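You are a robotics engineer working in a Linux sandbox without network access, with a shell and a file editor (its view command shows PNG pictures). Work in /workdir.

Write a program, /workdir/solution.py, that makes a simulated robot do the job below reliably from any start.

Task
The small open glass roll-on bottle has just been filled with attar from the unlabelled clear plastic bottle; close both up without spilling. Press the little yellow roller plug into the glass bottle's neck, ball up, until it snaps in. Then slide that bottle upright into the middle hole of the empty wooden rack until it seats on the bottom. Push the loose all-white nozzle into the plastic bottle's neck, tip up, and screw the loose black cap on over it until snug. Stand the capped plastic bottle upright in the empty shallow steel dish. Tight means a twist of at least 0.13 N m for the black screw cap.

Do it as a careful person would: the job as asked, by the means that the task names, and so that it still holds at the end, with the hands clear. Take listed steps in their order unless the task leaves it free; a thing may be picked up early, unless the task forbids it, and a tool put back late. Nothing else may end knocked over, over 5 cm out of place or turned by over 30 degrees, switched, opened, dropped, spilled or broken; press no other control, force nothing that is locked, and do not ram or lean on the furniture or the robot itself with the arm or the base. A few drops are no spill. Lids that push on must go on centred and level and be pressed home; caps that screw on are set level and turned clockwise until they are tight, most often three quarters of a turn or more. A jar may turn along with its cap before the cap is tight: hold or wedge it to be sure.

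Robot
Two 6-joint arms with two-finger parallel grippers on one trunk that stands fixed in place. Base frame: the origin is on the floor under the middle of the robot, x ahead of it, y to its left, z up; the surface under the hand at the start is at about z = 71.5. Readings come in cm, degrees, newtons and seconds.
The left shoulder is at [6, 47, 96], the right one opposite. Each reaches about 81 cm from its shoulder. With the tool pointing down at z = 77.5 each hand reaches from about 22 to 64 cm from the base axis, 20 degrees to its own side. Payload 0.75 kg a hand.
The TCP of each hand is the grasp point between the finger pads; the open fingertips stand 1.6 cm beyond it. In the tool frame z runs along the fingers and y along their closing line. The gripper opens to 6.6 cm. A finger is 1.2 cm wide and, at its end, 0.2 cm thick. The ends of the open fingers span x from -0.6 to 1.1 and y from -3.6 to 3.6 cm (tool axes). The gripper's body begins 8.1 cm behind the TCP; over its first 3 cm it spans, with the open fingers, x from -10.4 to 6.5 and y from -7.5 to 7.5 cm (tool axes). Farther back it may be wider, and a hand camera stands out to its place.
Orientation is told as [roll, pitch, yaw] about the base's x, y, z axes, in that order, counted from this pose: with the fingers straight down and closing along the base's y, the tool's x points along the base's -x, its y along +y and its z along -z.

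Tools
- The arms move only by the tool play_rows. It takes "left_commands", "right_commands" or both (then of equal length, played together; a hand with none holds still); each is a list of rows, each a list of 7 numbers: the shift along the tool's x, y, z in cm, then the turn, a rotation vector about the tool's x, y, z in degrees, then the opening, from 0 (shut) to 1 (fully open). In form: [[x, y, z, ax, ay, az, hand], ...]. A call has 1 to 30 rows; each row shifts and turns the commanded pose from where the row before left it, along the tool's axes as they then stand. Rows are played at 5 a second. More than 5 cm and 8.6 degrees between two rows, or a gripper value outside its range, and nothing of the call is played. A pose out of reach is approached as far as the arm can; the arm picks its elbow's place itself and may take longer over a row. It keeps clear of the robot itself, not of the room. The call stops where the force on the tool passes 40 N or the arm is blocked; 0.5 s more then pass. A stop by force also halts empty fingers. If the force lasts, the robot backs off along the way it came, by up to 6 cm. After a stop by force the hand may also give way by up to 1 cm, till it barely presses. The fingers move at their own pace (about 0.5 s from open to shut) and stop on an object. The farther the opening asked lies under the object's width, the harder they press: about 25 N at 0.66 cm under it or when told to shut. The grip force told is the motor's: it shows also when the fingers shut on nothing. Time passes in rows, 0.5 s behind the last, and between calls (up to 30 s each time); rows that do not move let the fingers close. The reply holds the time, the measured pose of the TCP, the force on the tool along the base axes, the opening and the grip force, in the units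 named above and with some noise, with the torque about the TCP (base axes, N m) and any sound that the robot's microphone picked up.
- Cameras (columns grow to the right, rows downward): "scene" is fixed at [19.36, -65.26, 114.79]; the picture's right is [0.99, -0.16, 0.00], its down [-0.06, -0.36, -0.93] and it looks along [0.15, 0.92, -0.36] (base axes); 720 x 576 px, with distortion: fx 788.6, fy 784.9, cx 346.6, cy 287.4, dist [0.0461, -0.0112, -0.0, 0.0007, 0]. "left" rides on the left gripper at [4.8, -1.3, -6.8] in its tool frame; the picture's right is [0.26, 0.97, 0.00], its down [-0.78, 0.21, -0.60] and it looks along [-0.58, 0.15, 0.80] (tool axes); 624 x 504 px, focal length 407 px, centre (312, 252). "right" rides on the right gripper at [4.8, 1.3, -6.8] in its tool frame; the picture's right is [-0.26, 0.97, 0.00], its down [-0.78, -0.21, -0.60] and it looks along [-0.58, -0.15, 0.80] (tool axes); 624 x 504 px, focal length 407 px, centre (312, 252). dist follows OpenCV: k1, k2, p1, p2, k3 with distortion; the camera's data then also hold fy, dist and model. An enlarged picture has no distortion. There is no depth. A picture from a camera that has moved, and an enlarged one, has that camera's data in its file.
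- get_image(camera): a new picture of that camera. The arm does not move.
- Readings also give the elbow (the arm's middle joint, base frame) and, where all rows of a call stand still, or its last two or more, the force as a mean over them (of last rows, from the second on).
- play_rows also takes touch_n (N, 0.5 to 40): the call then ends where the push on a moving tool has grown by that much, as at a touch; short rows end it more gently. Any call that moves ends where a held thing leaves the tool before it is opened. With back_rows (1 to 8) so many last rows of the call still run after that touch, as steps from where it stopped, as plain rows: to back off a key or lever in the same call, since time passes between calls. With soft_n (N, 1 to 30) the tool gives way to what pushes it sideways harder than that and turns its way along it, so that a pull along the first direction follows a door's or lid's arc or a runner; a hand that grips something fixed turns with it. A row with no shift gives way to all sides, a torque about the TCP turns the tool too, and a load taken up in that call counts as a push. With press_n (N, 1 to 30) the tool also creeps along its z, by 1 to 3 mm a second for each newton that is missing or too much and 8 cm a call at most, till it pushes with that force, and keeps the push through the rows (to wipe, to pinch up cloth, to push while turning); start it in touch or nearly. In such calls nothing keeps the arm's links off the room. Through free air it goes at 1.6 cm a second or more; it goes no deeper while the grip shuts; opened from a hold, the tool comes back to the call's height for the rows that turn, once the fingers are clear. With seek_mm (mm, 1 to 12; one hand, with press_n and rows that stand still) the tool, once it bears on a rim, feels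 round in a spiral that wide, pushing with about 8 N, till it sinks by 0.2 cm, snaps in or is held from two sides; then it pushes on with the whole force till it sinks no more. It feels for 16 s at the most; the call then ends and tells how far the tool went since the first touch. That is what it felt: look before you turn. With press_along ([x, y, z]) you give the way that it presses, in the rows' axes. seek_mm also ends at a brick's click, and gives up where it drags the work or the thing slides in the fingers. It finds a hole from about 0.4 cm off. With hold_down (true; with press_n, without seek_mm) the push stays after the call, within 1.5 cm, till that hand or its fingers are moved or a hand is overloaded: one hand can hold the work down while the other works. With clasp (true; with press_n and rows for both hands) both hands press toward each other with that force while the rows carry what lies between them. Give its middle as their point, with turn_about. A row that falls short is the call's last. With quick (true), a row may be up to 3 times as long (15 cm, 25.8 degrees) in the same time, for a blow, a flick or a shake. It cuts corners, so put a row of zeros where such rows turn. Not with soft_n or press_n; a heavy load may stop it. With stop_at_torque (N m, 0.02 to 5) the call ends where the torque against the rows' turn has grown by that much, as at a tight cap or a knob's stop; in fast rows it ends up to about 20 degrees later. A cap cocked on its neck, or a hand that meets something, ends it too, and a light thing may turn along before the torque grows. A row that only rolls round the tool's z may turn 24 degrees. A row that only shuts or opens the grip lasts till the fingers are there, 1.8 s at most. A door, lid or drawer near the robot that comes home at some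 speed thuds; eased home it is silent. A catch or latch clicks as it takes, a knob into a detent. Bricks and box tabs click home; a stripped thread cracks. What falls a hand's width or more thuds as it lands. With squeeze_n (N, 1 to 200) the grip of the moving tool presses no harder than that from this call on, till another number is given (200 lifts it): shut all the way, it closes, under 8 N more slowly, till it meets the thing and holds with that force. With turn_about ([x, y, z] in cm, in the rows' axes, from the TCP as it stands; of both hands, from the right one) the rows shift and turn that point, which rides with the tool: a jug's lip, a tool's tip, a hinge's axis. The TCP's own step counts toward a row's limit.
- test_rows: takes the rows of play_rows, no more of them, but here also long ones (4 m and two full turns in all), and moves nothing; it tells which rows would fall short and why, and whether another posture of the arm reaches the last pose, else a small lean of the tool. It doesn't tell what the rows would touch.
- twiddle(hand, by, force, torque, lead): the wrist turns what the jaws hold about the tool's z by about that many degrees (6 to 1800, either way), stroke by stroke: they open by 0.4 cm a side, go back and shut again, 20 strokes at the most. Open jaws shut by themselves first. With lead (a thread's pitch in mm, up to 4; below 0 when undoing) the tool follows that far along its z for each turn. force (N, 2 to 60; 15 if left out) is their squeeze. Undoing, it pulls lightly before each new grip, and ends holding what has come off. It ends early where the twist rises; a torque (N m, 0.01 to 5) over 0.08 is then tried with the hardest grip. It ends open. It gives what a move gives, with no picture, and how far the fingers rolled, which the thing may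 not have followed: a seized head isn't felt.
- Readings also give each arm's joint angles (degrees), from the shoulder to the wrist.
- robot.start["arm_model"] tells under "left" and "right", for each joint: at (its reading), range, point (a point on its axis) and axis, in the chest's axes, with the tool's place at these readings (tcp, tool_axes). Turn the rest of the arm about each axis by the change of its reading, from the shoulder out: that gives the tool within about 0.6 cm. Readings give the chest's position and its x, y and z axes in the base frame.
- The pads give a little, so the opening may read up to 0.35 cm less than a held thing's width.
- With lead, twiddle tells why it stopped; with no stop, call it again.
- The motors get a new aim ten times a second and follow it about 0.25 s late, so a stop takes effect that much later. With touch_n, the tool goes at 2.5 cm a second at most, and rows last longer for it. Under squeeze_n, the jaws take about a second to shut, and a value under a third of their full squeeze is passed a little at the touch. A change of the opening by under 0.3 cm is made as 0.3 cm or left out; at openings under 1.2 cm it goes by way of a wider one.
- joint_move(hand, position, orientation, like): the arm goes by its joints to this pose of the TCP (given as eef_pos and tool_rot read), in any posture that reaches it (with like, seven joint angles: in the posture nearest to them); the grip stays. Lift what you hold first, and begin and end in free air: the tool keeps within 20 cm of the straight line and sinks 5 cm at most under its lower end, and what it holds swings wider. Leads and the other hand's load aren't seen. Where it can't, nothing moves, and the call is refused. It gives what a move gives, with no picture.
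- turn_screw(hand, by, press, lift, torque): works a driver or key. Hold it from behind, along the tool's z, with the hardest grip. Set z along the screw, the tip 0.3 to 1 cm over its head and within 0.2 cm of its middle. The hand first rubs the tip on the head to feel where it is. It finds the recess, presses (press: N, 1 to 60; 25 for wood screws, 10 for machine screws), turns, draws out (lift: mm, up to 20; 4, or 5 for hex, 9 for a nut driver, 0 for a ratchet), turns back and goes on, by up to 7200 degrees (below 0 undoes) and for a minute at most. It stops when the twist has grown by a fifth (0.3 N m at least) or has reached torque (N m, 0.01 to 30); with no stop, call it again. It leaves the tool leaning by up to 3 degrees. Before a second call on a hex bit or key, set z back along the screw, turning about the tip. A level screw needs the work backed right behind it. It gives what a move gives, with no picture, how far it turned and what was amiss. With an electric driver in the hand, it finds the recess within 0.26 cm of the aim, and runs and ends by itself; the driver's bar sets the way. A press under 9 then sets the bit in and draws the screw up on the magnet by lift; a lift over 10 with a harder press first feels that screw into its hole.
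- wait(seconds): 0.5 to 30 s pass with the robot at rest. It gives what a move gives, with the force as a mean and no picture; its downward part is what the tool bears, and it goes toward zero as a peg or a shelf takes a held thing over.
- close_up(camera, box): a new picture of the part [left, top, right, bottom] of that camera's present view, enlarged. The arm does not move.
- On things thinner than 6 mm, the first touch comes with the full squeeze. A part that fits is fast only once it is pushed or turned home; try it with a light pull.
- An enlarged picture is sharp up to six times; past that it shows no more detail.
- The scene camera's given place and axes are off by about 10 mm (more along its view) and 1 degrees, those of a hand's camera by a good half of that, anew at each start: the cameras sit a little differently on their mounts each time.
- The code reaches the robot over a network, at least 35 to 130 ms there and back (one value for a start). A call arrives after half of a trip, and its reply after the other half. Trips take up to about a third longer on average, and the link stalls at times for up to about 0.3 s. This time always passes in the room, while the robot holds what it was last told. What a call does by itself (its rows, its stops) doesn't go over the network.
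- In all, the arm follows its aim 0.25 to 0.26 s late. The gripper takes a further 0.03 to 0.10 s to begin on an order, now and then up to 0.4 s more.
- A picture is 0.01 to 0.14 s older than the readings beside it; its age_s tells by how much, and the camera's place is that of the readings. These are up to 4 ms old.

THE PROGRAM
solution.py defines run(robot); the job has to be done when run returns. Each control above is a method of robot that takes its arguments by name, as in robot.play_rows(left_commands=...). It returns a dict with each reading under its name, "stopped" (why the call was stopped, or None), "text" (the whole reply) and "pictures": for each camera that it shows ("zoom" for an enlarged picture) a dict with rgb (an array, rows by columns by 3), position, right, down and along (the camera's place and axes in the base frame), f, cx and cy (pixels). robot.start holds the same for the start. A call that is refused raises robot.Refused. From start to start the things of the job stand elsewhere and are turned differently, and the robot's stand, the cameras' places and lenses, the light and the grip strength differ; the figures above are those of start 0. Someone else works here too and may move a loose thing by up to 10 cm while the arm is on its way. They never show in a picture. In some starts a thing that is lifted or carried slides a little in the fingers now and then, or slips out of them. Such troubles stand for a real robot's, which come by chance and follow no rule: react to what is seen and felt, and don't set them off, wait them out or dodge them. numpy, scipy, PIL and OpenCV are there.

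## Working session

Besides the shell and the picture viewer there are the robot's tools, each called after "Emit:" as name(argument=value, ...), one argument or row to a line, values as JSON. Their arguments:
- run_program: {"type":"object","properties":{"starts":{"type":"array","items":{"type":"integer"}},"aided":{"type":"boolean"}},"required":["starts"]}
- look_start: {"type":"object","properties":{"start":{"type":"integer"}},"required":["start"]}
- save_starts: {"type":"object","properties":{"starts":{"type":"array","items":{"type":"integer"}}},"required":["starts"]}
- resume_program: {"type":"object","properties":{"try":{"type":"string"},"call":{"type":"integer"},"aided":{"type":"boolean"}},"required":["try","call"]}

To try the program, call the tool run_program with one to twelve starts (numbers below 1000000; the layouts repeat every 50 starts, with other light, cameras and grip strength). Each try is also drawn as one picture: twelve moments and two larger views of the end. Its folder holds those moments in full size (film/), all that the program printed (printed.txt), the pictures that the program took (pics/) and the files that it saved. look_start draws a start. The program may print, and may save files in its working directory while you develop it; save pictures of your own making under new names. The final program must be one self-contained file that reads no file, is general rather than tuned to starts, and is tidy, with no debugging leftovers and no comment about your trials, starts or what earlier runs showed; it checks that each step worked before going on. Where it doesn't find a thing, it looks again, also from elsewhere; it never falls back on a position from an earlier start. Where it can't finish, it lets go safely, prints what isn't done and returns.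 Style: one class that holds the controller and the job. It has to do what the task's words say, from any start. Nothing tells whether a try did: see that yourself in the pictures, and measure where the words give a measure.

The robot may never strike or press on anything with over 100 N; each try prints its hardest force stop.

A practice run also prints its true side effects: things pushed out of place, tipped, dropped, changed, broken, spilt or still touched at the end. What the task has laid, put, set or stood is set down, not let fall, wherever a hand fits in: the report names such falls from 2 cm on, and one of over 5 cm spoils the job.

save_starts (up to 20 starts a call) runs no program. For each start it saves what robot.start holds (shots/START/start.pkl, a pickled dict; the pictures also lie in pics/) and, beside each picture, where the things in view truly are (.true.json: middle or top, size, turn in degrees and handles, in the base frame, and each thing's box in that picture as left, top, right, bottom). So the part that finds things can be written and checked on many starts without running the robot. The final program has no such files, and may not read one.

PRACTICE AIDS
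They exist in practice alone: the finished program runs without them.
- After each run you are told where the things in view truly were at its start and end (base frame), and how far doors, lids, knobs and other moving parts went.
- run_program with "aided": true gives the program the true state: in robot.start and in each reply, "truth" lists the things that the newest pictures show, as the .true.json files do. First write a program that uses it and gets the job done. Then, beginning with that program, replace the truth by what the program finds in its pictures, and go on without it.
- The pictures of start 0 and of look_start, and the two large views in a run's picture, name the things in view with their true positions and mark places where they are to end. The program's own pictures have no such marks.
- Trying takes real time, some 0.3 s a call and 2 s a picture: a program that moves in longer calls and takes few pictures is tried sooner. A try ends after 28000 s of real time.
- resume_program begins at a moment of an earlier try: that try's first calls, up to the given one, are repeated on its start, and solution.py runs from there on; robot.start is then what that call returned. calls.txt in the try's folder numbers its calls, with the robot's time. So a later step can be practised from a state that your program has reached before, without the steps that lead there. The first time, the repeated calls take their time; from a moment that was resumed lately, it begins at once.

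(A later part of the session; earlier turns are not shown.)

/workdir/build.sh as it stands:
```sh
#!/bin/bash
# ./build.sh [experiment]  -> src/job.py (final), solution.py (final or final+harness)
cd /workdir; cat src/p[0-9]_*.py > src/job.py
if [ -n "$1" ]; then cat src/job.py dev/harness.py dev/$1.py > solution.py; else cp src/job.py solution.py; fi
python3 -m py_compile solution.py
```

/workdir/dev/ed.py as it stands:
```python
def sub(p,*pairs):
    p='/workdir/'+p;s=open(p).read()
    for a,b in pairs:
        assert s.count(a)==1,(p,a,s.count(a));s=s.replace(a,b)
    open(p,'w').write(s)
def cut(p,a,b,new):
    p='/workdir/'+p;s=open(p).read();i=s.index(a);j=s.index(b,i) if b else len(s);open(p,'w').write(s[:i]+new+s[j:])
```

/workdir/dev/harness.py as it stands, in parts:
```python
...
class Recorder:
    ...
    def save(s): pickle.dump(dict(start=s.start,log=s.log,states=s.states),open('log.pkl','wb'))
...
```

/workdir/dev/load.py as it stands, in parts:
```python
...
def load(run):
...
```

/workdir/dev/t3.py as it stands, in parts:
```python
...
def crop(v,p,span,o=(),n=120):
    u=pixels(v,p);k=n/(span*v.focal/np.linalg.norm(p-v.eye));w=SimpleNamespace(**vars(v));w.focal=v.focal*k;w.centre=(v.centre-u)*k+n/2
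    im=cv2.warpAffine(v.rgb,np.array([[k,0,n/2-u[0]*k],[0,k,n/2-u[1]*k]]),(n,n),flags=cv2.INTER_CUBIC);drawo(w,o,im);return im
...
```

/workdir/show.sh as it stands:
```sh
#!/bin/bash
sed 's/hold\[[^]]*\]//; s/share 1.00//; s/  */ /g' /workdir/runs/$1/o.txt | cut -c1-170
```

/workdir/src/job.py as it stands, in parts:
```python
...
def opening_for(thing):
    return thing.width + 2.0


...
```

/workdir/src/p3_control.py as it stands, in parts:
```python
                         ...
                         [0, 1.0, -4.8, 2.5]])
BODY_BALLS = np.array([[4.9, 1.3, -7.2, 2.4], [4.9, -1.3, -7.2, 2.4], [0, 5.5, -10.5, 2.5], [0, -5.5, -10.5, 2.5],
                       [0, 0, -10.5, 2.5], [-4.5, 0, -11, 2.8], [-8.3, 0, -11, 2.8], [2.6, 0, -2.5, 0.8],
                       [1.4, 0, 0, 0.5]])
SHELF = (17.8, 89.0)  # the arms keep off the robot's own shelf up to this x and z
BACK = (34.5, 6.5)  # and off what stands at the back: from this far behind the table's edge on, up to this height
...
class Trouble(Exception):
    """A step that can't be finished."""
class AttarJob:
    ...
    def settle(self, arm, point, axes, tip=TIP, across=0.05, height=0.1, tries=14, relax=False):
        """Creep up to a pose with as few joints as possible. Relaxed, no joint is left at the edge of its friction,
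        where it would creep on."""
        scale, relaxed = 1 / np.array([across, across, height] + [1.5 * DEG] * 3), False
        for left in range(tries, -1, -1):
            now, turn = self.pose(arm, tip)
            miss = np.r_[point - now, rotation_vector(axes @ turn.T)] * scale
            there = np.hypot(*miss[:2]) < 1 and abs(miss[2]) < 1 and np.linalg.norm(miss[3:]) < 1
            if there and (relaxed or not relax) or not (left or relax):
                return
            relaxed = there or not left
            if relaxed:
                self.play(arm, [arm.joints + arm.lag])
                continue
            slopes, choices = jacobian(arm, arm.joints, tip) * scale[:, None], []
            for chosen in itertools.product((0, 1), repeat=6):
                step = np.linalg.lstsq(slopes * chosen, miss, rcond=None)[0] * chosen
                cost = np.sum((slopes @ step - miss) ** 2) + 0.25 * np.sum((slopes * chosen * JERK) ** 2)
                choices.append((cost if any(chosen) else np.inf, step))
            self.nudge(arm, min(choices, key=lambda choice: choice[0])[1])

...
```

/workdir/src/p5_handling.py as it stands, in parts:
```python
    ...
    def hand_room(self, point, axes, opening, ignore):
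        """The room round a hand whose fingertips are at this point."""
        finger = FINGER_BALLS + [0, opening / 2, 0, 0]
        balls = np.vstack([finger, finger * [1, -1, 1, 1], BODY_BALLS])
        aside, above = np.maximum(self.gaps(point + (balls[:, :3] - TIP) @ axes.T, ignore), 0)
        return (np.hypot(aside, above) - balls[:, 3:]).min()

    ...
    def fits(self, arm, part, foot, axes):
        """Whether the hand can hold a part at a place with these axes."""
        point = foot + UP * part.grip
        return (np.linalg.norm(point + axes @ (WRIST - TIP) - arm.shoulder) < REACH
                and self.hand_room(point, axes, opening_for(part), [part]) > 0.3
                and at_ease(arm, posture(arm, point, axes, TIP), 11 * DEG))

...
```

View /workdir/runs/045_start208/film.png

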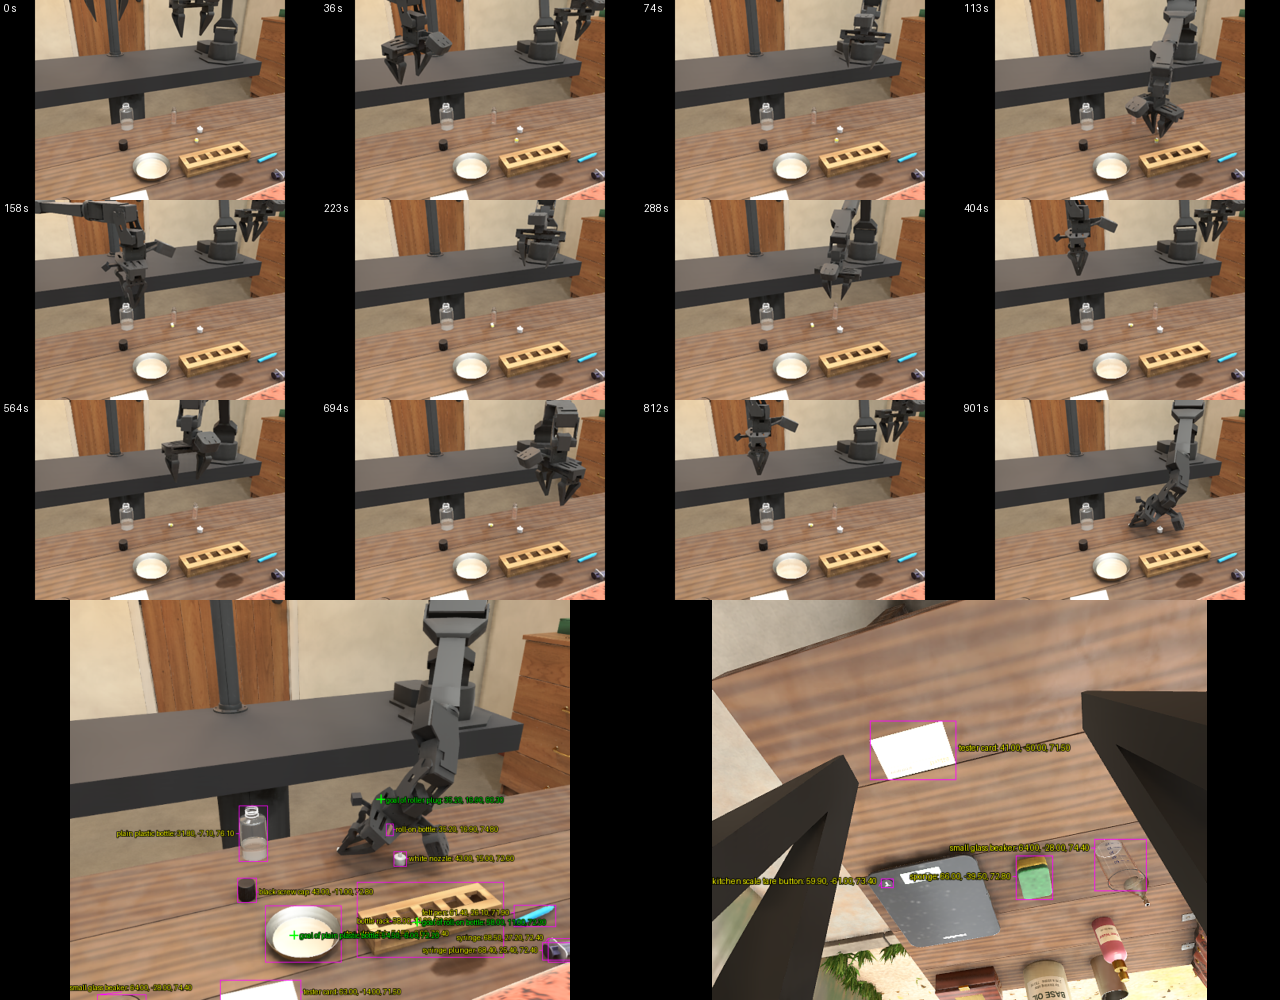

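```bash
cd /workdir && ls runs/045_start208/film | tr '\n' ' '; python3 - <<'EOF'
from PIL import Image
import glob
fs=sorted(glob.glob('/workdir/runs/045_start208/film/*'))
ims=[Image.open(f).convert('RGB') for f in fs]
print([i.size for i in ims][-4:],fs[-4:])
im=[i for f,i in zip(fs,ims) if 'scene' in f][-1]
a=im.crop((360,180,600,400)).resize((960,880),Image.LANCZOS);a.save('/workdir/m1.png')
EOF
```

```text
[(640, 400), (640, 400), (640, 400), (640, 400)] ['/workdir/runs/045_start208/film/08_564s.png', '/workdir/runs/045_start208/film/09_694s.png', '/workdir/runs/045_start208/film/10_812s.png', '/workdir/runs/045_start208/film/11_901s.png']Traceback (most recent call last):
  File "<stdin>", line 6, in <module>
IndexError: list index out of range
```

View /workdir/m1.png

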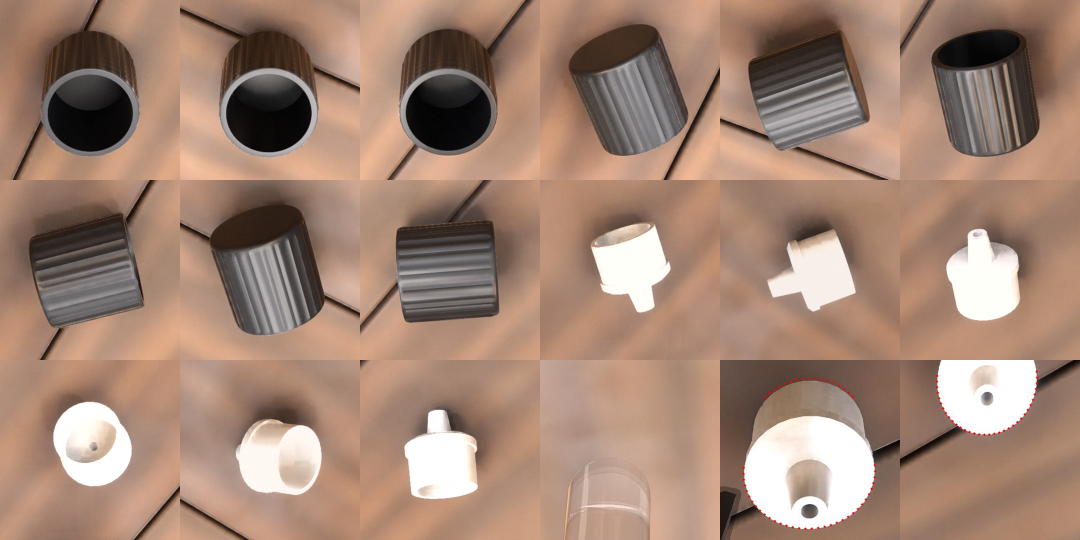

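```bash
cd /workdir && python3 - <<'EOF'
from PIL import Image
im=Image.open('/workdir/runs/045_start208/film/11_901s.png').convert('RGB')
a=im.crop((300,130,480,310)).resize((900,900),Image.LANCZOS);a.save('/workdir/m1.png')
EOF
```

```text
(no output)
```

View /workdir/m1.png

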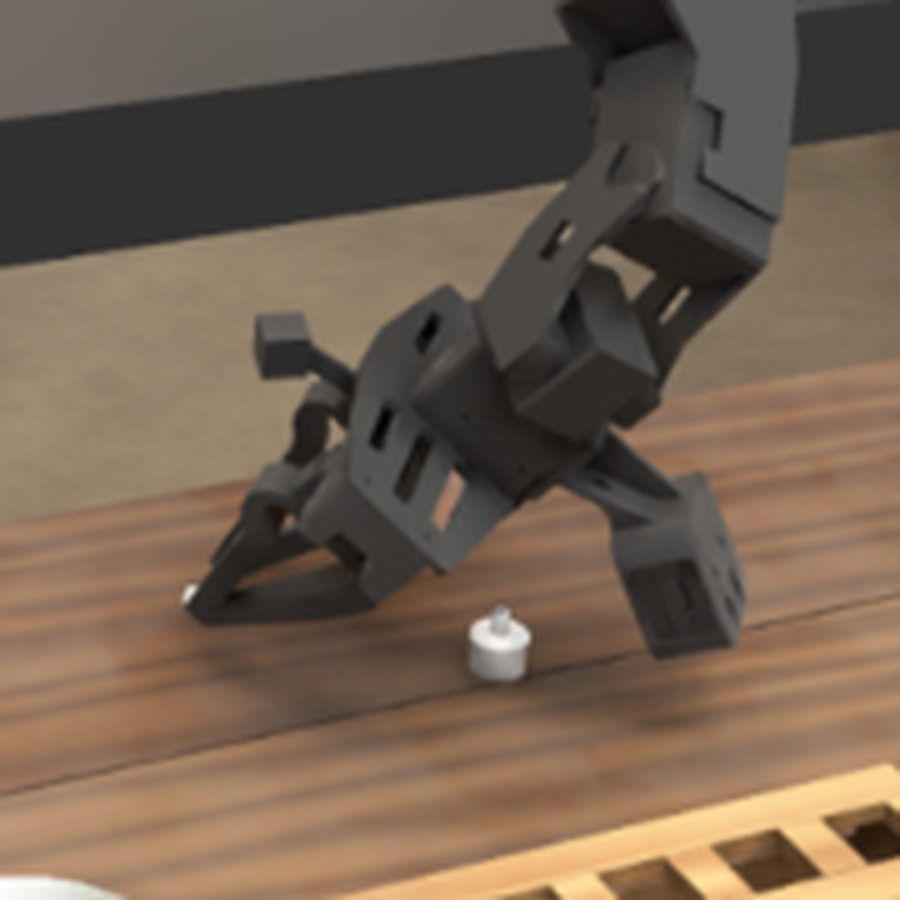

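```bash
cd /workdir && python3 - <<'EOF'
import pickle,numpy as np
D=pickle.load(open('/workdir/runs/045_start208/log.pkl','rb'))
for i in list(range(277,296))+list(range(378,396)):
    n,kw,r=D['log'][i]
    if r and 'left_eef_pos' in r:
        T={t['name']:t for t in r.get('truth',[])}
        print(i,n,r['left_eef_pos'],r['left_tool_rot'],r['left_wrist_force'],r['left_moment'],T.get('white nozzle',{}).get('centre'),(r['stopped'] or '')[:20])
EOF
```

```text
277 play_rows [37.31, 8.32, 74.79] [-0.6, 38.4, 49.6] [-9.5, 8.7, 6.4] [0.05, 0.26, -0.23] [43.0, 15.0, 72.6] 
278 play_rows [37.24, 8.24, 73.66] [-0.6, 38.4, 49.0] [-11.4, 8.7, 6.3] [0.09, 0.25, -0.26] [43.0, 15.0, 72.6] 
279 play_rows [37.44, 8.04, 73.22] [-0.4, 39.2, 50.0] [-10.4, 7.8, 11.5] [0.5, 0.07, -0.12] [43.0, 15.0, 72.6] 
280 play_rows [37.49, 8.07, 73.22] [-0.4, 39.2, 50.0] [-6.1, 4.3, 15.3] [0.95, 0.4, -0.14] [43.0, 15.0, 72.6] 
281 play_rows [37.46, 8.05, 73.19] [0.0, 39.3, 50.2] [-9.7, 8.0, 18.6] [1.26, 0.0, 0.18] [43.0, 15.0, 72.6] 
282 play_rows [37.48, 8.08, 73.17] [0.2, 39.3, 50.3] [1.3, -0.4, 19.2] [1.66, 0.26, 0.14] [43.0, 15.0, 72.6] 
283 play_rows [37.51, 8.03, 73.18] [-0.1, 39.0, 50.3] [9.7, -4.2, 17.7] [1.93, 0.84, -0.2] [43.0, 15.0, 72.6] 
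284 play_rows [37.43, 8.07, 73.17] [0.0, 39.1, 50.3] [3.8, -1.6, 22.7] [2.05, 0.18, 0.26] [43.0, 15.0, 72.6] 
285 play_rows [37.41, 8.1, 73.16] [0.0, 39.1, 50.3] [-3.1, 2.8, 27.9] [2.44, 0.42, 0.18] [43.0, 15.0, 72.6] 
286 play_rows [37.41, 8.1, 73.16] [0.0, 39.1, 50.2] [2.1, 0.7, 30.4] [2.7, 0.71, -0.12] [43.0, 15.0, 72.6] 
287 play_rows [37.41, 8.1, 73.16] [0.0, 39.1, 50.2] [-4.3, 5.6, 32.9] [2.77, 0.61, 0.18] [43.0, 15.0, 72.6] 
288 play_rows [37.41, 8.1, 73.15] [0.0, 39.1, 50.2] [-4.8, 4.6, 37.0] [3.07, 0.64, 0.21] [43.0, 15.0, 72.6] 
289 play_rows [37.41, 8.09, 73.15] [0.0, 39.1, 50.2] [3.7, -1.2, 38.3] [3.58, 1.09, -0.1] [43.0, 15.0, 72.6] 
290 play_rows [37.41, 8.09, 73.19] [0.0, 39.1, 50.2] [-7.7, 5.3, 1.8] [-0.09, -0.3, 0.24] [43.0, 15.0, 72.6] stopped in row 1 (le
291 play_rows [37.46, 8.06, 73.2] [-0.2, 39.1, 50.1] [-2.2, 1.9, 5.9] [0.59, 0.24, -0.05] [43.0, 15.0, 72.6] 
292 play_rows [37.5, 8.01, 73.22] [-0.4, 39.2, 50.0] [4.4, -2.4, 7.8] [0.9, 0.51, -0.29] [43.0, 15.0, 72.6] 
293 play_rows [37.47, 8.07, 73.17] [-0.3, 38.9, 49.9] [-4.2, 5.0, 12.6] [1.24, 0.18, 0.1] [43.0, 15.0, 72.6] 
294 play_rows [37.65, 8.05, 73.24] [-1.2, 38.6, 48.5] [-7.1, 5.5, 1.0] [-0.03, 0.15, 0.05] [43.0, 15.0, 72.6] 
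295 play_rows [37.84, 8.05, 84.96] [-2.3, 38.0, 46.8] [0.5, -1.4, -8.9] [-0.12, -0.26, 0.23] [43.0, 15.0, 72.6] 
378 play_rows [37.3, 8.31, 73.57] [-0.8, 38.5, 49.2] [-10.5, 9.9, 6.9] [0.08, 0.3, -0.24] [43.0, 15.0, 72.6] 
379 play_rows [37.5, 8.09, 73.2] [-0.7, 38.7, 49.5] [-11.7, 8.8, 10.7] [0.51, -0.28, 0.09] [43.0, 15.0, 72.6] 
380 play_rows [37.56, 8.12, 73.17] [-0.4, 38.8, 49.8] [-11.4, 8.9, 14.8] [0.82, -0.09, 0.18] [43.0, 15.0, 72.6] 
381 play_rows [37.41, 8.18, 73.1] [0.2, 38.9, 50.1] [-6.6, 6.4, 14.7] [0.95, -0.06, 0.17] [43.0, 15.0, 72.6] 
382 play_rows [37.42, 8.15, 73.1] [0.2, 39.0, 50.2] [-1.2, 1.5, 16.4] [1.32, 0.62, -0.31] [43.0, 15.0, 72.6] 
383 play_rows [37.45, 8.14, 73.1] [0.2, 39.1, 50.3] [-3.6, 4.3, 20.8] [1.64, 0.4, -0.11] [43.0, 15.0, 72.6] 
384 play_rows [37.46, 8.12, 73.08] [0.2, 39.1, 50.4] [-7.3, 6.3, 24.5] [1.87, 0.66, -0.02] [43.0, 15.0, 72.6] 
385 play_rows [37.46, 8.09, 73.09] [0.1, 39.2, 50.2] [-2.9, 2.8, 25.1] [2.2, 0.47, 0.08] [43.0, 15.0, 72.6] 
386 play_rows [37.48, 8.13, 73.08] [0.1, 39.1, 49.7] [-10.4, 6.7, 26.4] [2.02, 0.16, 0.35] [43.0, 15.0, 72.6] 
387 play_rows [37.58, 7.94, 73.14] [-0.3, 39.3, 50.2] [12.3, -7.8, 22.4] [2.57, 0.98, -0.31] [43.0, 15.0, 72.6] 
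388 play_rows [37.52, 8.14, 73.11] [-0.2, 39.2, 50.5] [12.1, -6.0, 27.1] [2.88, 1.22, -0.35] [43.0, 15.0, 72.6] 
389 play_rows [37.55, 8.23, 73.13] [-0.3, 39.1, 50.5] [5.0, -1.4, 31.5] [3.17, 0.78, 0.21] [43.0, 15.0, 72.6] 
390 play_rows [37.55, 8.23, 73.13] [-0.4, 39.1, 50.3] [4.7, -0.9, 35.5] [3.44, 1.22, -0.03] [43.0, 15.0, 72.6] 
391 play_rows [37.61, 8.18, 73.13] [-0.7, 39.0, 50.2] [10.6, -4.1, 38.3] [3.93, 1.51, -0.32] [43.0, 15.0, 72.6] 
392 play_rows [37.53, 8.2, 73.19] [-0.2, 39.0, 50.6] [-7.1, 3.5, 3.1] [0.19, -0.26, 0.21] [43.0, 15.0, 72.6] stopped in row 1 (le
393 play_rows [37.62, 8.02, 73.31] [-1.3, 39.3, 49.5] [-5.3, 3.4, 7.0] [0.55, -0.13, 0.07] [43.0, 15.0, 72.6] 
394 play_rows [37.7, 8.05, 73.33] [-1.4, 39.1, 49.2] [-3.1, 2.6, -1.1] [0.19, 0.26, 0.0] [43.0, 15.0, 72.6] 
395 play_rows [38.0, 7.99, 85.35] [-3.0, 38.8, 48.1] [0.7, -1.0, -9.2] [-0.17, -0.26, 0.23] [43.0, 15.0, 72.6] 
```

```bash
cd /workdir/dev && python3 - <<'EOF'
from ed import sub
sub('src/p3_control.py','''BODY_BALLS = np.array([[4.9, 1.3, -7.2, 2.4], [4.9, -1.3, -7.2, 2.4], [0, 5.5, -10.5, 2.5], [0, -5.5, -10.5, 2.5],
                       [0, 0, -10.5, 2.5], [-4.5, 0, -11, 2.8], [-8.3, 0, -11, 2.8], [2.6, 0, -2.5, 0.8],
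                       [1.4, 0, 0, 0.5]])
''','''BODY_BALLS = np.array([[x, y, -8.7, 2.1] for x in (-1.4, 1.4) for y in (-6.2, -3.1, 0, 3.1, 6.2)] + [
    [4.9, 1.3, -7.2, 2.4], [4.9, -1.3, -7.2, 2.4], [-4.5, 0, -11, 2.8], [-8.3, 0, -11, 2.8], [2.6, 0, -2.5, 0.8],
    [1.4, 0, 0, 0.5]])
''')
sub('src/p3_control.py','''            relaxed = there or not left
            if relaxed:''','''            if self.reply[arm.name + "_wrist_force"][2] > 20:
                raise Trouble(f"the {arm.name} hand bears on something")
            relaxed = there or not left
            if relaxed:''')
sub('src/p5_handling.py','''and self.hand_room(point, axes, opening_for(part), [part]) > 0.3
                and at_ease''','''and self.hand_room(point, axes, opening_for(part), [part]) > 0.6
                and at_ease''')
EOF
cd ..; ./build.sh x_d; cat dev/plan.py | head -60; cd dev; time python3 plan.py 2>&1 | tail -55 | cut -c1-170
```

```text
from load import *
import json
L=json.load(open('/workdir/layouts.json'));D=pickle.load(open('/workdir/runs/038_start209/log.pkl','rb'))
def sh(A): return '%d/%d'%(yaw_of(A)/DEG,round(lean_of(A)/DEG))
class Mock(AttarJob):
    def pick(s,arm,t,A,tip=TIP):
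        arm.load=t;s.out.append('%s:%s%s'%(arm.name[0].upper(),t.name[:3],'' if abs(lean_of(A))<.01 else '^%d'%round(lean_of(A)/DEG)));arm.hold=TIP+A.T@(-UP*t.grip);arm.joints=posture(arm,t.foot,A,arm.hold)
    def haul(s,arm,g,A,above=1.2):
        s.out[-1]+='>(%d,%d)'%(g[0],g[1]);arm.load.foot=g.copy()
    def set_down(s,arm,f,A,l=0): arm.load.foot=f.copy();arm.load=None
    def inspect(s,*a): pass
    def check_hold(s,*a): pass
    def press_in(s,arm,part,bottle):
        assert s.stance(arm,part,part.foot) is not None and s.takes(arm,bottle,bottle.foot,part) is not None
        s.out.append('%s[%s]'%(arm.name[0].upper(),part.name[:3]));s.join(bottle,part)
for k in (sys.argv[1:] or L):
    j=Mock(SimpleNamespace(start=D['start']));j.out=[];t0=time.time()
    for n in NM: getattr(j,n).foot=over(L[k][n],0)
    j.rack.yaw=np.pi/2;j.edge=j.rack.foot[0]-30
    try:
        j.plug_glass();a,A=j.fetch(j.glass,j.rack);j.set_down(a,j.rack.foot+UP*.8,A);j.fit_nozzle()
        a=j.ready(j.cap);b=j.plastic;j.bring(b,lambda f:j.can_steady(b,f) and apart(a.shoulder,f)<REACH);j.out.append(a.name[0].upper()+'[cap]');j.join(b,j.cap)
        j.bring(b,lambda f:j.can_steady(b,f));j.fetch(b,j.dish)
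    except Trouble as e: j.out.append('TROUBLE %s'%e)
    print(k,' '.join(j.out),'%.0fs'%(time.time()-t0))
0 L[plu] L:gla^15>(53,11) L:pla>(28,2) L[noz] R[cap] R:pla^15>(49,-6) 1s
1 L[plu] L:gla^20>(53,6) R:pla>(29,-1) L[noz] R[cap] R:pla>(49,-13) 1s
2 L[plu] L:gla>(48,11) L[noz] R[cap] R:pla^10>(44,-6) 0s
3 R:gla^10>(35,2) L[plu] L:gla^10>(48,6) L[noz] R[cap] R:pla>(44,-11) 1s
4 R:gla>(28,-1) L[plu] L:gla^10>(48,6) R:pla>(29,-1) L[noz] R[cap] R:pla>(44,-11) 1s
5 L[plu] L:gla>(48,11) R:pla>(31,0) L[noz] R[cap] R:pla^10>(44,-6) 1s
6 L[plu] L:gla>(48,16) R:pla>(29,1) L[noz] R[cap] R:pla^15>(44,-1) 1s
7 L:gla^10>(39,4) L[plu] L:gla>(48,11) R:pla>(28,-1) L[noz] R[cap] R:pla^10>(44,-6) 1s
8 L[plu] L:gla^25>(58,11) R:pla>(31,0) L[noz] R[cap] R:pla^25>(54,-6) 1s
9 R:gla>(27,-2) L[plu] L:gla^20>(53,6) R:pla>(32,0) L[noz] R[cap] R:pla>(48,-13) 1s
10 L[plu] L:gla>(48,16) R:pla>(28,1) L[noz] R[cap] R:pla^15>(44,-1) 0s
11 L[plu] L:gla>(48,16) L:pla>(28,2) L[noz] R[cap] R:pla^15>(44,-1) 0s
12 L[plu] L:gla>(48,11) R:pla>(28,-1) L[noz] R[cap] R:pla^10>(44,-6) 1s
13 L[plu] L:gla^10>(48,6) R:pla>(31,0) L[noz] R[cap] R:pla>(44,-16) 1s
14 L[plu] L:gla^10>(53,16) L[noz] R[cap] R:pla^25>(49,-1) 0s
15 L:gla>(27,13) L[plu] L:gla^10>(48,6) R:pla>(28,-1) L[noz] R[cap] R:pla>(44,-11) 1s
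16 R:gla^35>(28,-1) L[plu] L:gla>(48,11) L:pla>(28,2) L[noz] R[cap] R:pla>(43,-16) 1s
17 L[plu] L:gla^10>(53,16) L:pla>(32,0) L[noz] R[cap] R:pla^25>(49,-1) 1s
18 L:gla^15>(40,5) L[plu] L:gla^15>(53,11) R:pla>(29,-1) L[noz] R[cap] R:pla^15>(49,-6) 1s
19 L[plu] L:gla^10>(48,6) R:pla>(28,-1) L[noz] R[cap] R:pla>(43,-19) 1s
20 L[plu] L:gla^10>(53,16) R:pla>(32,0) L[noz] R[cap] R:pla^25>(49,-1) 1s
21 L[plu] L:gla>(48,11) R:pla>(29,-1) L[noz] R[cap] R:pla^10>(44,-6) 1s
22 L[plu] L:gla>(48,11) L[noz] R[cap] R:pla^10>(44,-6) 0s
23 L[plu] L:gla>(48,16) L:pla>(28,2) L[noz] R[cap] R:pla^15>(44,-1) 0s
24 R:gla>(31,0) L[plu] L:gla^15>(53,11) R:pla>(29,-1) L[noz] R[cap] R:pla^15>(49,-6) 1s
25 L[plu] L:gla>(48,16) L:pla>(28,2) L[noz] R[cap] R:pla^15>(44,-1) 0s
26 L:gla>(26,10) L[plu] L:gla^10>(48,6) L:pla>(32,0) L[noz] R[cap] R:pla>(44,-11) 1s
27 L[plu] L:gla^15>(53,11) R:pla>(32,0) L[noz] R[cap] R:pla^15>(49,-6) 1s
28 R:gla>(33,0) L[plu] L:gla^20>(53,6) R:pla^15>(32,0) L[noz] R[cap] R:pla^10>(49,-11) 1s
29 L[plu] L:gla>(48,11) L:pla>(32,0) L[noz] R[cap] R:pla>(43,-10) 1s
30 L[plu] L:gla>(48,16) L:pla>(28,2) L[noz] R[cap] R:pla^10>(43,-4) 0s
31 L[plu] L:gla^10>(53,16) L:pla>(32,0) L[noz] R[cap] R:pla^25>(49,-1) 1s
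32 L:gla>(28,1) L[plu] L:gla>(48,11) R:pla>(29,-1) L[noz] R[cap] R:pla^10>(44,-6) 1s
33 L[plu] L:gla>(48,11) L[noz] R[cap] R:pla^10>(44,-6) 0s
34 L[plu] L:gla>(48,16) L:pla>(28,2) L[noz] R[cap] R:pla^15>(44,-1) 0s
35 L[plu] L:gla^20>(53,6) R:pla>(29,-1) L[noz] R[cap] R:pla^10>(49,-11) 1s
36 L[plu] L:gla>(48,11) L:pla>(28,1) L[noz] R[cap] R:pla>(43,-16) 1s
37 L[plu] L:gla^15>(53,11) L:pla>(32,0) L[noz] R[cap] R:pla^15>(49,-6) 1s
38 L[plu] L:gla>(48,16) L[noz] R[cap] R:pla^15>(44,-1) 0s
39 L[plu] L:gla^25>(58,11) R:pla>(32,0) L[noz] R[cap] R:pla^25>(54,-6) 1s
40 L[plu] L:gla>(43,6) R:pla>(28,-1) L[noz] R[cap] R:pla>(39,-11) 0s
41 L:gla^10>(34,1) L[plu] L:gla^10>(48,6) R:pla>(28,-1) L[noz] R[cap] R:pla>(44,-11) 1s
42 L[plu] L:gla^10>(48,6) R:pla>(29,-1) L[noz] R[cap] R:pla>(44,-11) 1s
43 L[plu] L:gla>(48,11) L[noz] R[cap] R:pla^10>(44,-6) 0s
44 L[plu] L:gla>(48,11) R:pla>(28,-1) L[noz] R[cap] R:pla^10>(44,-6) 1s
45 R:gla>(33,0) L[plu] L:gla^10>(48,6) R:pla>(28,-1) L[noz] R[cap] R:pla>(43,-22) 1s
46 L[plu] L:gla^25>(58,11) R:pla>(31,0) L[noz] R[cap] R:pla^25>(54,-6) 1s
47 L:gla^15>(28,10) L[plu] L:gla>(48,11) L:pla>(30,1) L[noz] R[cap] R:pla^10>(44,-5) 1s
48 L[plu] L:gla>(48,16) L:pla>(28,1) L[noz] R[cap] R:pla^15>(44,-1) 1s
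49 L[plu] L:gla>(43,16) R:pla>(28,1) L[noz] R[cap] R:pla^10>(39,-1) 0sTraceback (most recent call last):
  File "<stdin>", line 2, in <module>
  File "/workdir/dev/ed.py", line 3, in sub
    for a,b in pairs:
        ^^^
ValueError: too many values to unpack (expected 2)

real	0m31.945s
user	0m30.740s
sys	0m0.125s
```

```bash
cd /workdir/dev && cat ed.py; python3 plan.py > plan_old.txt; python3 - <<'EOF'
from ed import sub
sub('src/p3_control.py',('''BODY_BALLS = np.array([[4.9, 1.3, -7.2, 2.4], [4.9, -1.3, -7.2, 2.4], [0, 5.5, -10.5, 2.5], [0, -5.5, -10.5, 2.5],
                       [0, 0, -10.5, 2.5], [-4.5, 0, -11, 2.8], [-8.3, 0, -11, 2.8], [2.6, 0, -2.5, 0.8],
                       [1.4, 0, 0, 0.5]])
''','''BODY_BALLS = np.array([[x, y, -8.7, 2.1] for x in (-1.4, 1.4) for y in (-6.2, -3.1, 0, 3.1, 6.2)] + [
    [4.9, 1.3, -7.2, 2.4], [4.9, -1.3, -7.2, 2.4], [-4.5, 0, -11, 2.8], [-8.3, 0, -11, 2.8], [2.6, 0, -2.5, 0.8],
    [1.4, 0, 0, 0.5]])
'''),('''            relaxed = there or not left
            if relaxed:''','''            if self.reply[arm.name + "_wrist_force"][2] > 20:
                raise Trouble(f"the {arm.name} hand bears on something")
            relaxed = there or not left
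            if relaxed:'''))
sub('src/p5_handling.py',('''and self.hand_room(point, axes, opening_for(part), [part]) > 0.3
                and at_ease''','''and self.hand_room(point, axes, opening_for(part), [part]) > 0.6
                and at_ease'''))
EOF
cd ..; ./build.sh x_d; cd dev; python3 plan.py > plan_new.txt; diff <(sed 's/ [0-9]*s$//' plan_old.txt) <(sed 's/ [0-9]*s$//' plan_new.txt)
```

```text
def sub(p,*pairs):
    p='/workdir/'+p;s=open(p).read()
    for a,b in pairs:
        assert s.count(a)==1,(p,a,s.count(a));s=s.replace(a,b)
    open(p,'w').write(s)
def cut(p,a,b,new):
    p='/workdir/'+p;s=open(p).read();i=s.index(a);j=s.index(b,i) if b else len(s);open(p,'w').write(s[:i]+new+s[j:])
16c16
< 15 L:gla>(27,13) L[plu] L:gla^10>(48,6) R:pla>(28,-1) L[noz] R[cap] R:pla>(44,-11)
---
> 15 L:gla^15>(27,13) L[plu] L:gla^10>(48,6) R:pla>(28,-1) L[noz] R[cap] R:pla>(44,-11)
27c27
< 26 L:gla>(26,10) L[plu] L:gla^10>(48,6) L:pla>(32,0) L[noz] R[cap] R:pla>(44,-11)
---
> 26 L:gla^15>(26,10) L[plu] L:gla^10>(48,6) L:pla>(32,0) L[noz] R[cap] R:pla>(44,-11)
33c33
< 32 L:gla>(28,1) L[plu] L:gla>(48,11) R:pla>(29,-1) L[noz] R[cap] R:pla^10>(44,-6)
---
> 32 L:gla^15>(28,1) L[plu] L:gla>(48,11) R:pla>(29,-1) L[noz] R[cap] R:pla^10>(44,-6)
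44c44
< 43 L[plu] L:gla>(48,11) L[noz] R[cap] R:pla^10>(44,-6)
---
> 43 L[plu] L:gla>(48,11) R:pla>(28,-1) L[noz] R[cap] R:pla^10>(44,-6)
48c48
< 47 L:gla^15>(28,10) L[plu] L:gla>(48,11) L:pla>(30,1) L[noz] R[cap] R:pla^10>(44,-5)
---
> 47 L:gla^20>(28,10) L[plu] L:gla>(48,11) L:pla>(30,1) L[noz] R[cap] R:pla^10>(44,-5)
```

Emit:
resume_program(
  try="041_start208",
  call=123,
  aided=true,
)

```text
start 208: the program ran to its end; ended at 709 s after 444 calls; force stops 0; side effects: none; picture: runs/046_start208/film.png
truly, at the start (base frame, cm): roller plug middle [48.0, 11.0, 72.3], turned -90.0 degrees; roll-on bottle middle [35.5, 8.8, 74.8], turned -27.0 degrees; third rack hole top [58.0, 11.0, 72.3], turned -90.0 degrees; plain plastic bottle middle [31.8, -7.1, 76.1], turned -168.0 degrees; steel drip dish middle [54.5, -6.0, 72.4], turned -90.0 degrees; white nozzle middle [43.0, 15.0, 72.6], turned -90.0 degrees; black screw cap middle [43.0, -11.0, 72.8], turned -90.0 degrees; bottle rack middle [58.0, 11.0, 73.0], turned -90.0 degrees; felt pen middle [61.4, 26.1, 71.9], turned 8.0 degrees
truly, at the end (base frame, cm): roller plug middle [35.1, 17.3, 78.1], turned -5.0 degrees; roll-on bottle middle [35.1, 17.3, 74.8], turned -22.0 degrees; third rack hole top [58.0, 11.0, 72.3], turned -90.0 degrees; plain plastic bottle middle [31.8, -7.1, 76.1], turned -168.0 degrees; steel drip dish middle [54.5, -6.0, 72.4], turned -90.0 degrees; white nozzle middle [43.0, 15.0, 72.6], turned -90.0 degrees; bottle rack middle [58.0, 11.0, 73.0], turned -90.0 degrees; felt pen middle [61.4, 26.1, 71.9], turned 8.0 degrees; tester card middle [41.0, -50.0, 71.5], turned -90.0 degrees; black screw cap middle [43.0, -11.0, 72.8], turned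 -90.0 degrees; syringe plunger middle [68.4, 25.4, 72.4], slid to -0.0 (shut 0.0, open 5.8); syringe middle [68.5, 27.2, 72.4], turned -96.0 degrees; tester card middle [63.0, -14.0, 71.5], turned -95.0 degrees; kitchen scale tare button middle [59.9, -61.0, 73.4], slid to -0.0 (shut 0.0, open 0.2); small glass beaker middle [64.0, -28.0, 74.4], turned -90.0 degrees
truly, parts that move: syringe plunger slides from 0 (shut) to 58 (open) mm: -0 at the start, -0 to -0 on the way, -0 at the end; kitchen scale tare button slides from 0 (shut) to 2 (open) mm: -0 at the start, -0 to -0 on the way, -0 at the end
Trouble: the plug slipped from the fingers.
```

```bash
cd /workdir && ./show.sh 046_start208 | sed -n '20,130p' | grep -v -E 'play (settle|let_go)'
```

```text
#218 t272 /take [35.18 8.74 71.5 ] glas[35.5, 8.9, 74.8]/1 w1.72 F[-2.7, 4.0, 0.0] Mz0.04
#218 t272 haul left [35. 17. 71.5] yaw-46/lean0
#221 t275 set_down left [35. 17. 71.5] yaw-46/lean0
#222 t276 play lower [34.92 17.06 72.34] glas[35.3, 17.2, 75.7]/1 w1.72 F[-1.6, 3.4, 3.6] Mz0.01
#223 t277 play lower [34.83 17.19 71.88] glas[35.2, 17.3, 75.3]/1 w1.72 F[-0.1, 2.0, 5.4] Mz0.02
#224 t278 play lower [34.82 17.19 71.48] glas[35.2, 17.3, 74.8]/1 w1.72 F[-1.2, 1.8, 8.6] Mz0.07
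#227 t282 /release [34.62 17.31 79.59] w3.72 F[1.0, 0.9, -9.7] Mz0.03
#227 t282 pick left plug yaw-0/lean0
#233 t292 /settle [36.96 7.4 72.97] w3.02 F[-2.8, 4.7, 4.6] Mz0.04
#244 t301 /settle [36.92 7.39 72.09] w3.02 F[-0.1, 0.2, -0.6] Mz-0.04
#246 t303 /take [36.94 7.36 71.5 ] plug[37.2, 7.5, 72.3]/143 w1.07 F[-2.0, 3.3, 0.2] Mz-0.03
#246 t303 haul left [37. 8. 71.5] yaw39/lean0 1.70
#250 t308 set_down left [37. 8. 71.5] yaw39/lean0
#251 t309 play lower [36.79 8.22 72.8 ] plug[37.0, 8.3, 73.6]/143 w1.07 F[-11.2, 14.1, 4.8] Mz0.02
#252 t310 play lower [36.69 8.31 72.31] plug[36.9, 8.4, 73.1]/143 w1.07 F[-7.2, 11.3, 6.3] Mz0.02
#253 t311 play lower [36.71 8.28 71.9 ] plug[37.0, 8.4, 72.7]/143 w1.07 F[-5.6, 7.4, 6.5] Mz0.00
#254 t312 play lower [36.7 8.32 71.51] plug[37.0, 8.4, 72.3]/143 w1.07 F[-6.5, 8.8, 5.3] Mz0.02
#257 t315 /release [36.62 8.28 74.72] w3.07 F[6.1, -9.9, -10.3] Mz0.05
#271 t331 pose plug [35.93 7.49 71.5 ] tilt 100 head 50 plug[36.3, 7.7, 72.1]/80
#271 t331 pick left plug yaw50/lean0
#276 t346 /settle [35.94 7.56 72.76] w3.07 F[-7.0, 10.1, 4.9] Mz-0.00
#279 t349 /settle [36.01 7.46 71.94] w3.07 F[-1.2, 2.8, -1.1] Mz-0.04
#281 t351 /take [36.02 7.42 71.5 ] plug[36.3, 7.6, 72.2]/80 w1.07 F[-0.7, 2.4, -0.2] Mz0.01
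#281 t351 haul left [36. 8. 71.5] yaw38/lean0 1.70
#285 t354 set_down left [36. 8. 71.5] yaw38/lean0
#286 t355 play lower [35.88 8.12 72.9 ] plug[36.2, 8.3, 73.6]/80 w1.07 F[-5.6, 7.2, 4.4] Mz-0.03
#287 t356 play lower [35.84 8.14 72.6 ] plug[36.2, 8.3, 73.3]/80 w1.07 F[-4.4, 4.4, 5.0] Mz-0.02
#288 t357 play lower [35.81 8.19 72.27] plug[36.2, 8.3, 73.0]/80 w1.07 F[-4.2, 6.5, 5.2] Mz-0.00
#289 t358 play lower [35.82 8.21 71.95] plug[36.2, 8.4, 72.7]/80 w1.07 F[-5.7, 7.0, 5.2] Mz-0.03
#290 t359 play lower [35.86 8.13 71.71] plug[36.2, 8.3, 72.5]/80 w1.07 F[-2.2, 3.0, 5.2] Mz-0.00
#291 t360 play lower [35.85 8.14 71.51] plug[36.2, 8.3, 72.3]/80 w1.07 F[-1.7, 1.8, 5.4] Mz0.00
#294 t363 /release [35.83 8.21 74.59] w3.07 F[3.3, -4.7, -10.2] Mz-0.02
#308 t380 pose plug [35.67 8.25 71.5 ] tilt 100 head 50 plug[36.0, 8.4, 72.1]/80
#308 t380 pick left plug yaw50/lean0
#313 t394 /settle [35.72 8.21 72.99] w3.07 F[-6.3, 6.3, 4.3] Mz0.05
#320 t400 /settle [35.6 8.23 71.9 ] w3.07 F[-3.6, 5.2, -0.1] Mz-0.01
#322 t402 /take [35.68 8.24 71.5 ] plug[36.0, 8.4, 72.2]/80 w1.07 F[-3.7, 4.6, 0.4] Mz0.03
#322 t402 haul left [36. 8. 71.5] yaw38/lean0 1.70
#326 t405 set_down left [36. 8. 71.5] yaw38/lean0
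#328 t407 play lower [35.75 8.21 72.2 ] plug[36.1, 8.4, 72.8]/80 w1.06 F[-9.3, 10.9, 4.1] Mz-0.04
#329 t408 play lower [35.77 8.21 71.76] plug[36.1, 8.4, 72.4]/80 w1.06 F[-4.3, 4.2, 5.6] Mz0.05
#330 t409 play lower [35.8 8.17 71.46] plug[36.1, 8.3, 72.1]/80 w1.06 F[-0.1, 0.7, 8.4] Mz0.04
#333 t412 /release [35.67 8.23 74.28] w3.06 F[4.3, -4.8, -9.0] Mz0.00
#347 t429 pose plug [36.08 7.6 71.5 ] tilt 115 head 20 plug[36.4, 7.7, 72.1]/80
#347 t429 pick left plug yaw20/lean28
#352 t442 /settle [36.06 7.67 72.85] w3.06 F[-10.1, 9.7, 5.8] Mz0.01
#357 t446 /settle [36.07 7.56 71.95] w3.06 F[-9.3, 8.6, 1.5] Mz0.00
#359 t448 /take [36.12 7.5 71.5 ] plug[36.4, 7.6, 72.1]/80 w1.06 F[-6.5, 4.9, 0.4] Mz-0.03
#359 t448 haul left [36. 8. 71.5] yaw38/lean28 1.70
#362 t454 !!SLID plug -0.34 [36.44 8.09 74.01] plug[36.2, 7.8, 74.2]/7 w1.06 F[-5.6, 17.6, 6.6] Mz-0.00
#363 t454 !!SLID plug 0.71 [35.94 7.66 73.29] plug[36.2, 7.8, 74.2]/7 w1.06 F[-5.4, 16.0, 5.4] Mz-0.01
#363 t454 set_down left [36. 8. 71.5] yaw38/lean45
#364 t456 play lower [36.05 7.99 72.98] plug[36.3, 8.0, 73.8]/7 w1.06 F[1.1, -1.6, 4.4] Mz-0.00
#365 t456 play lower [36.01 8.12 72.63] plug[36.2, 8.2, 73.5]/6 w1.06 F[-0.3, 3.9, 4.5] Mz0.01
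#366 t457 play lower [35.96 8.24 72.2 ] plug[36.2, 8.3, 73.1]/6 w1.06 F[-0.5, 2.1, 5.2] Mz0.06
#367 t458 play lower [35.91 8.37 71.79] plug[36.1, 8.4, 72.7]/6 w1.06 F[-3.7, 13.0, 6.6] Mz0.02
#368 t459 play lower [35.88 8.36 71.46] plug[36.1, 8.4, 72.3]/6 w1.06 F[-5.4, 12.9, 9.2] Mz0.07
#371 t463 /release [36. 8.46 74.86] w3.06 F[6.2, -17.0, -10.5] Mz-0.02
#385 t480 pose plug [35.81 8.12 71.5 ] tilt 0 head 0 plug[36.1, 8.2, 72.3]/0
#385 t480 pick left plug yaw-52/lean0
#390 t488 measure plug [35.78 8.14 71.5 ] moved [-0.04 0.02 0. ] fit 0.76 plug[36.1, 8.2, 72.3]/0
#393 t491 measure plug [35.82 8.14 71.5 ] moved [ 0.04 -0.01 0. ] fit 0.87 plug[36.1, 8.2, 72.3]/0
#394 t491 /settle [35.78 8.16 73.44] w2.86 F[-9.9, 12.0, 6.1] Mz-0.01
#406 t501 /settle [35.82 8.09 72.58] w2.86 F[4.2, -4.9, -1.1] Mz-0.03
#408 t502 measure plug [35.83 8.1 71.5 ] moved [ 0.01 -0.04 0. ] fit 0.86 plug[36.1, 8.2, 72.3]/0
#409 t502 /settle [35.82 8.09 72.58] w2.86 F[0.4, -1.4, -0.1] Mz-0.04
#411 t504 /take [35.73 8.03 71.5 ] plug[36.1, 8.2, 72.4]/1 w0.86 F[-5.8, 7.0, -0.1] Mz-0.04
#411 t504 enter left glass bottle yaw-46/lean0 0.35
#411 t504 haul left [35.85 16.05 71.5 ] yaw-46/lean0 7.80
#413 t507 TEXT stopped in row 4 (left hand): the held thing left the tool; the commanded pose is now the measured one 
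#413 t507 TROUBLE plug_glass the plug slipped from the fingers check_hold:1087 < move:715 < travel:781 < haul:1105 < enter:1190 < press_in:1221 < plug_glass:1293
#413 t507 clear_hands
#416 t510 /release [35.99 11.04 76.84] w2.90 F[9.4, -12.9, -8.6] Mz-0.02
#417 t512 survey
#495 t610 rack [ 0.1 -0.16 0. ] [5, 5, 1, 0, 5, 0, 5, 3, 0, 5, 5, 5, 3, 5, 3, 2, 5, 0] rack[58.0, 11.0, 73.0]/0
#495 t610 stock dish [-0.36 -0.18] plug [ 0. -0.22] nozz [-0.27 -0.13] cap [-0.38 -0.12] plas [-0.22 0.03] glas [-0.3 -0.11]
#495 t610 pose plug [29.72 6.39 71.5 ] tilt 80 head 40 plug[30.0, 6.4, 72.1]/80
#495 t610 pose nozzle [42.73 14.87 71.5 ] tilt 0 head 0 nozz[43.0, 15.0, 72.6]/0
#495 t610 pose cap [ 42.62 -11.12 71.5 ] tilt 0 head 0 cap[43.0, -11.0, 72.8]/0
#495 t610 plug_glass
#495 t610 stand_up plug
#495 t610 pick left plug yaw40/lean28
#500 t630 /settle [29.74 6.36 72.81] w3.00 F[-8.2, 10.0, 6.4] Mz-0.02
#503 t633 /settle [29.78 6.42 71.94] w3.00 F[1.2, -1.9, -1.8] Mz-0.04
#505 t635 /take [29.74 6.36 71.5 ] plug[30.0, 6.4, 72.1]/80 w1.06 F[1.6, -1.0, 0.3] Mz-0.03
#505 t635 haul left [36. 8. 71.5] yaw38/lean28 1.70
#508 t641 !!SLID plug -0.49 [36.3 8.39 73.64] plug[36.1, 8.1, 73.7]/8 w1.06 F[-4.5, 13.6, 5.6] Mz0.00
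#509 t642 !!SLID plug 0.67 [35.82 7.99 72.97] plug[36.1, 8.1, 73.8]/8 w1.06 F[-3.3, 10.7, 6.0] Mz0.04
#509 t642 set_down left [36. 8. 71.5] yaw38/lean45
#510 t643 play lower [35.88 8.02 72.71] plug[36.1, 8.1, 73.5]/8 w1.06 F[0.6, -3.8, 4.9] Mz0.03
#511 t644 play lower [35.89 8.1 72.39] plug[36.2, 8.2, 73.2]/8 w1.06 F[0.3, -2.9, 4.5] Mz0.02
#512 t645 play lower [35.9 8.18 72.02] plug[36.1, 8.3, 72.8]/8 w1.06 F[-1.6, 2.1, 6.3] Mz0.00
#513 t646 play lower [35.87 8.21 71.57] plug[36.1, 8.3, 72.3]/8 w1.06 F[0.1, -0.7, 5.4] Mz0.05
#516 t649 /release [35.91 8.34 74.84] w3.06 F[7.4, -17.1, -10.7] Mz0.04
#530 t666 pose plug [35.65 8.1 71.5 ] tilt 0 head 0 plug[36.0, 8.2, 72.3]/0
```

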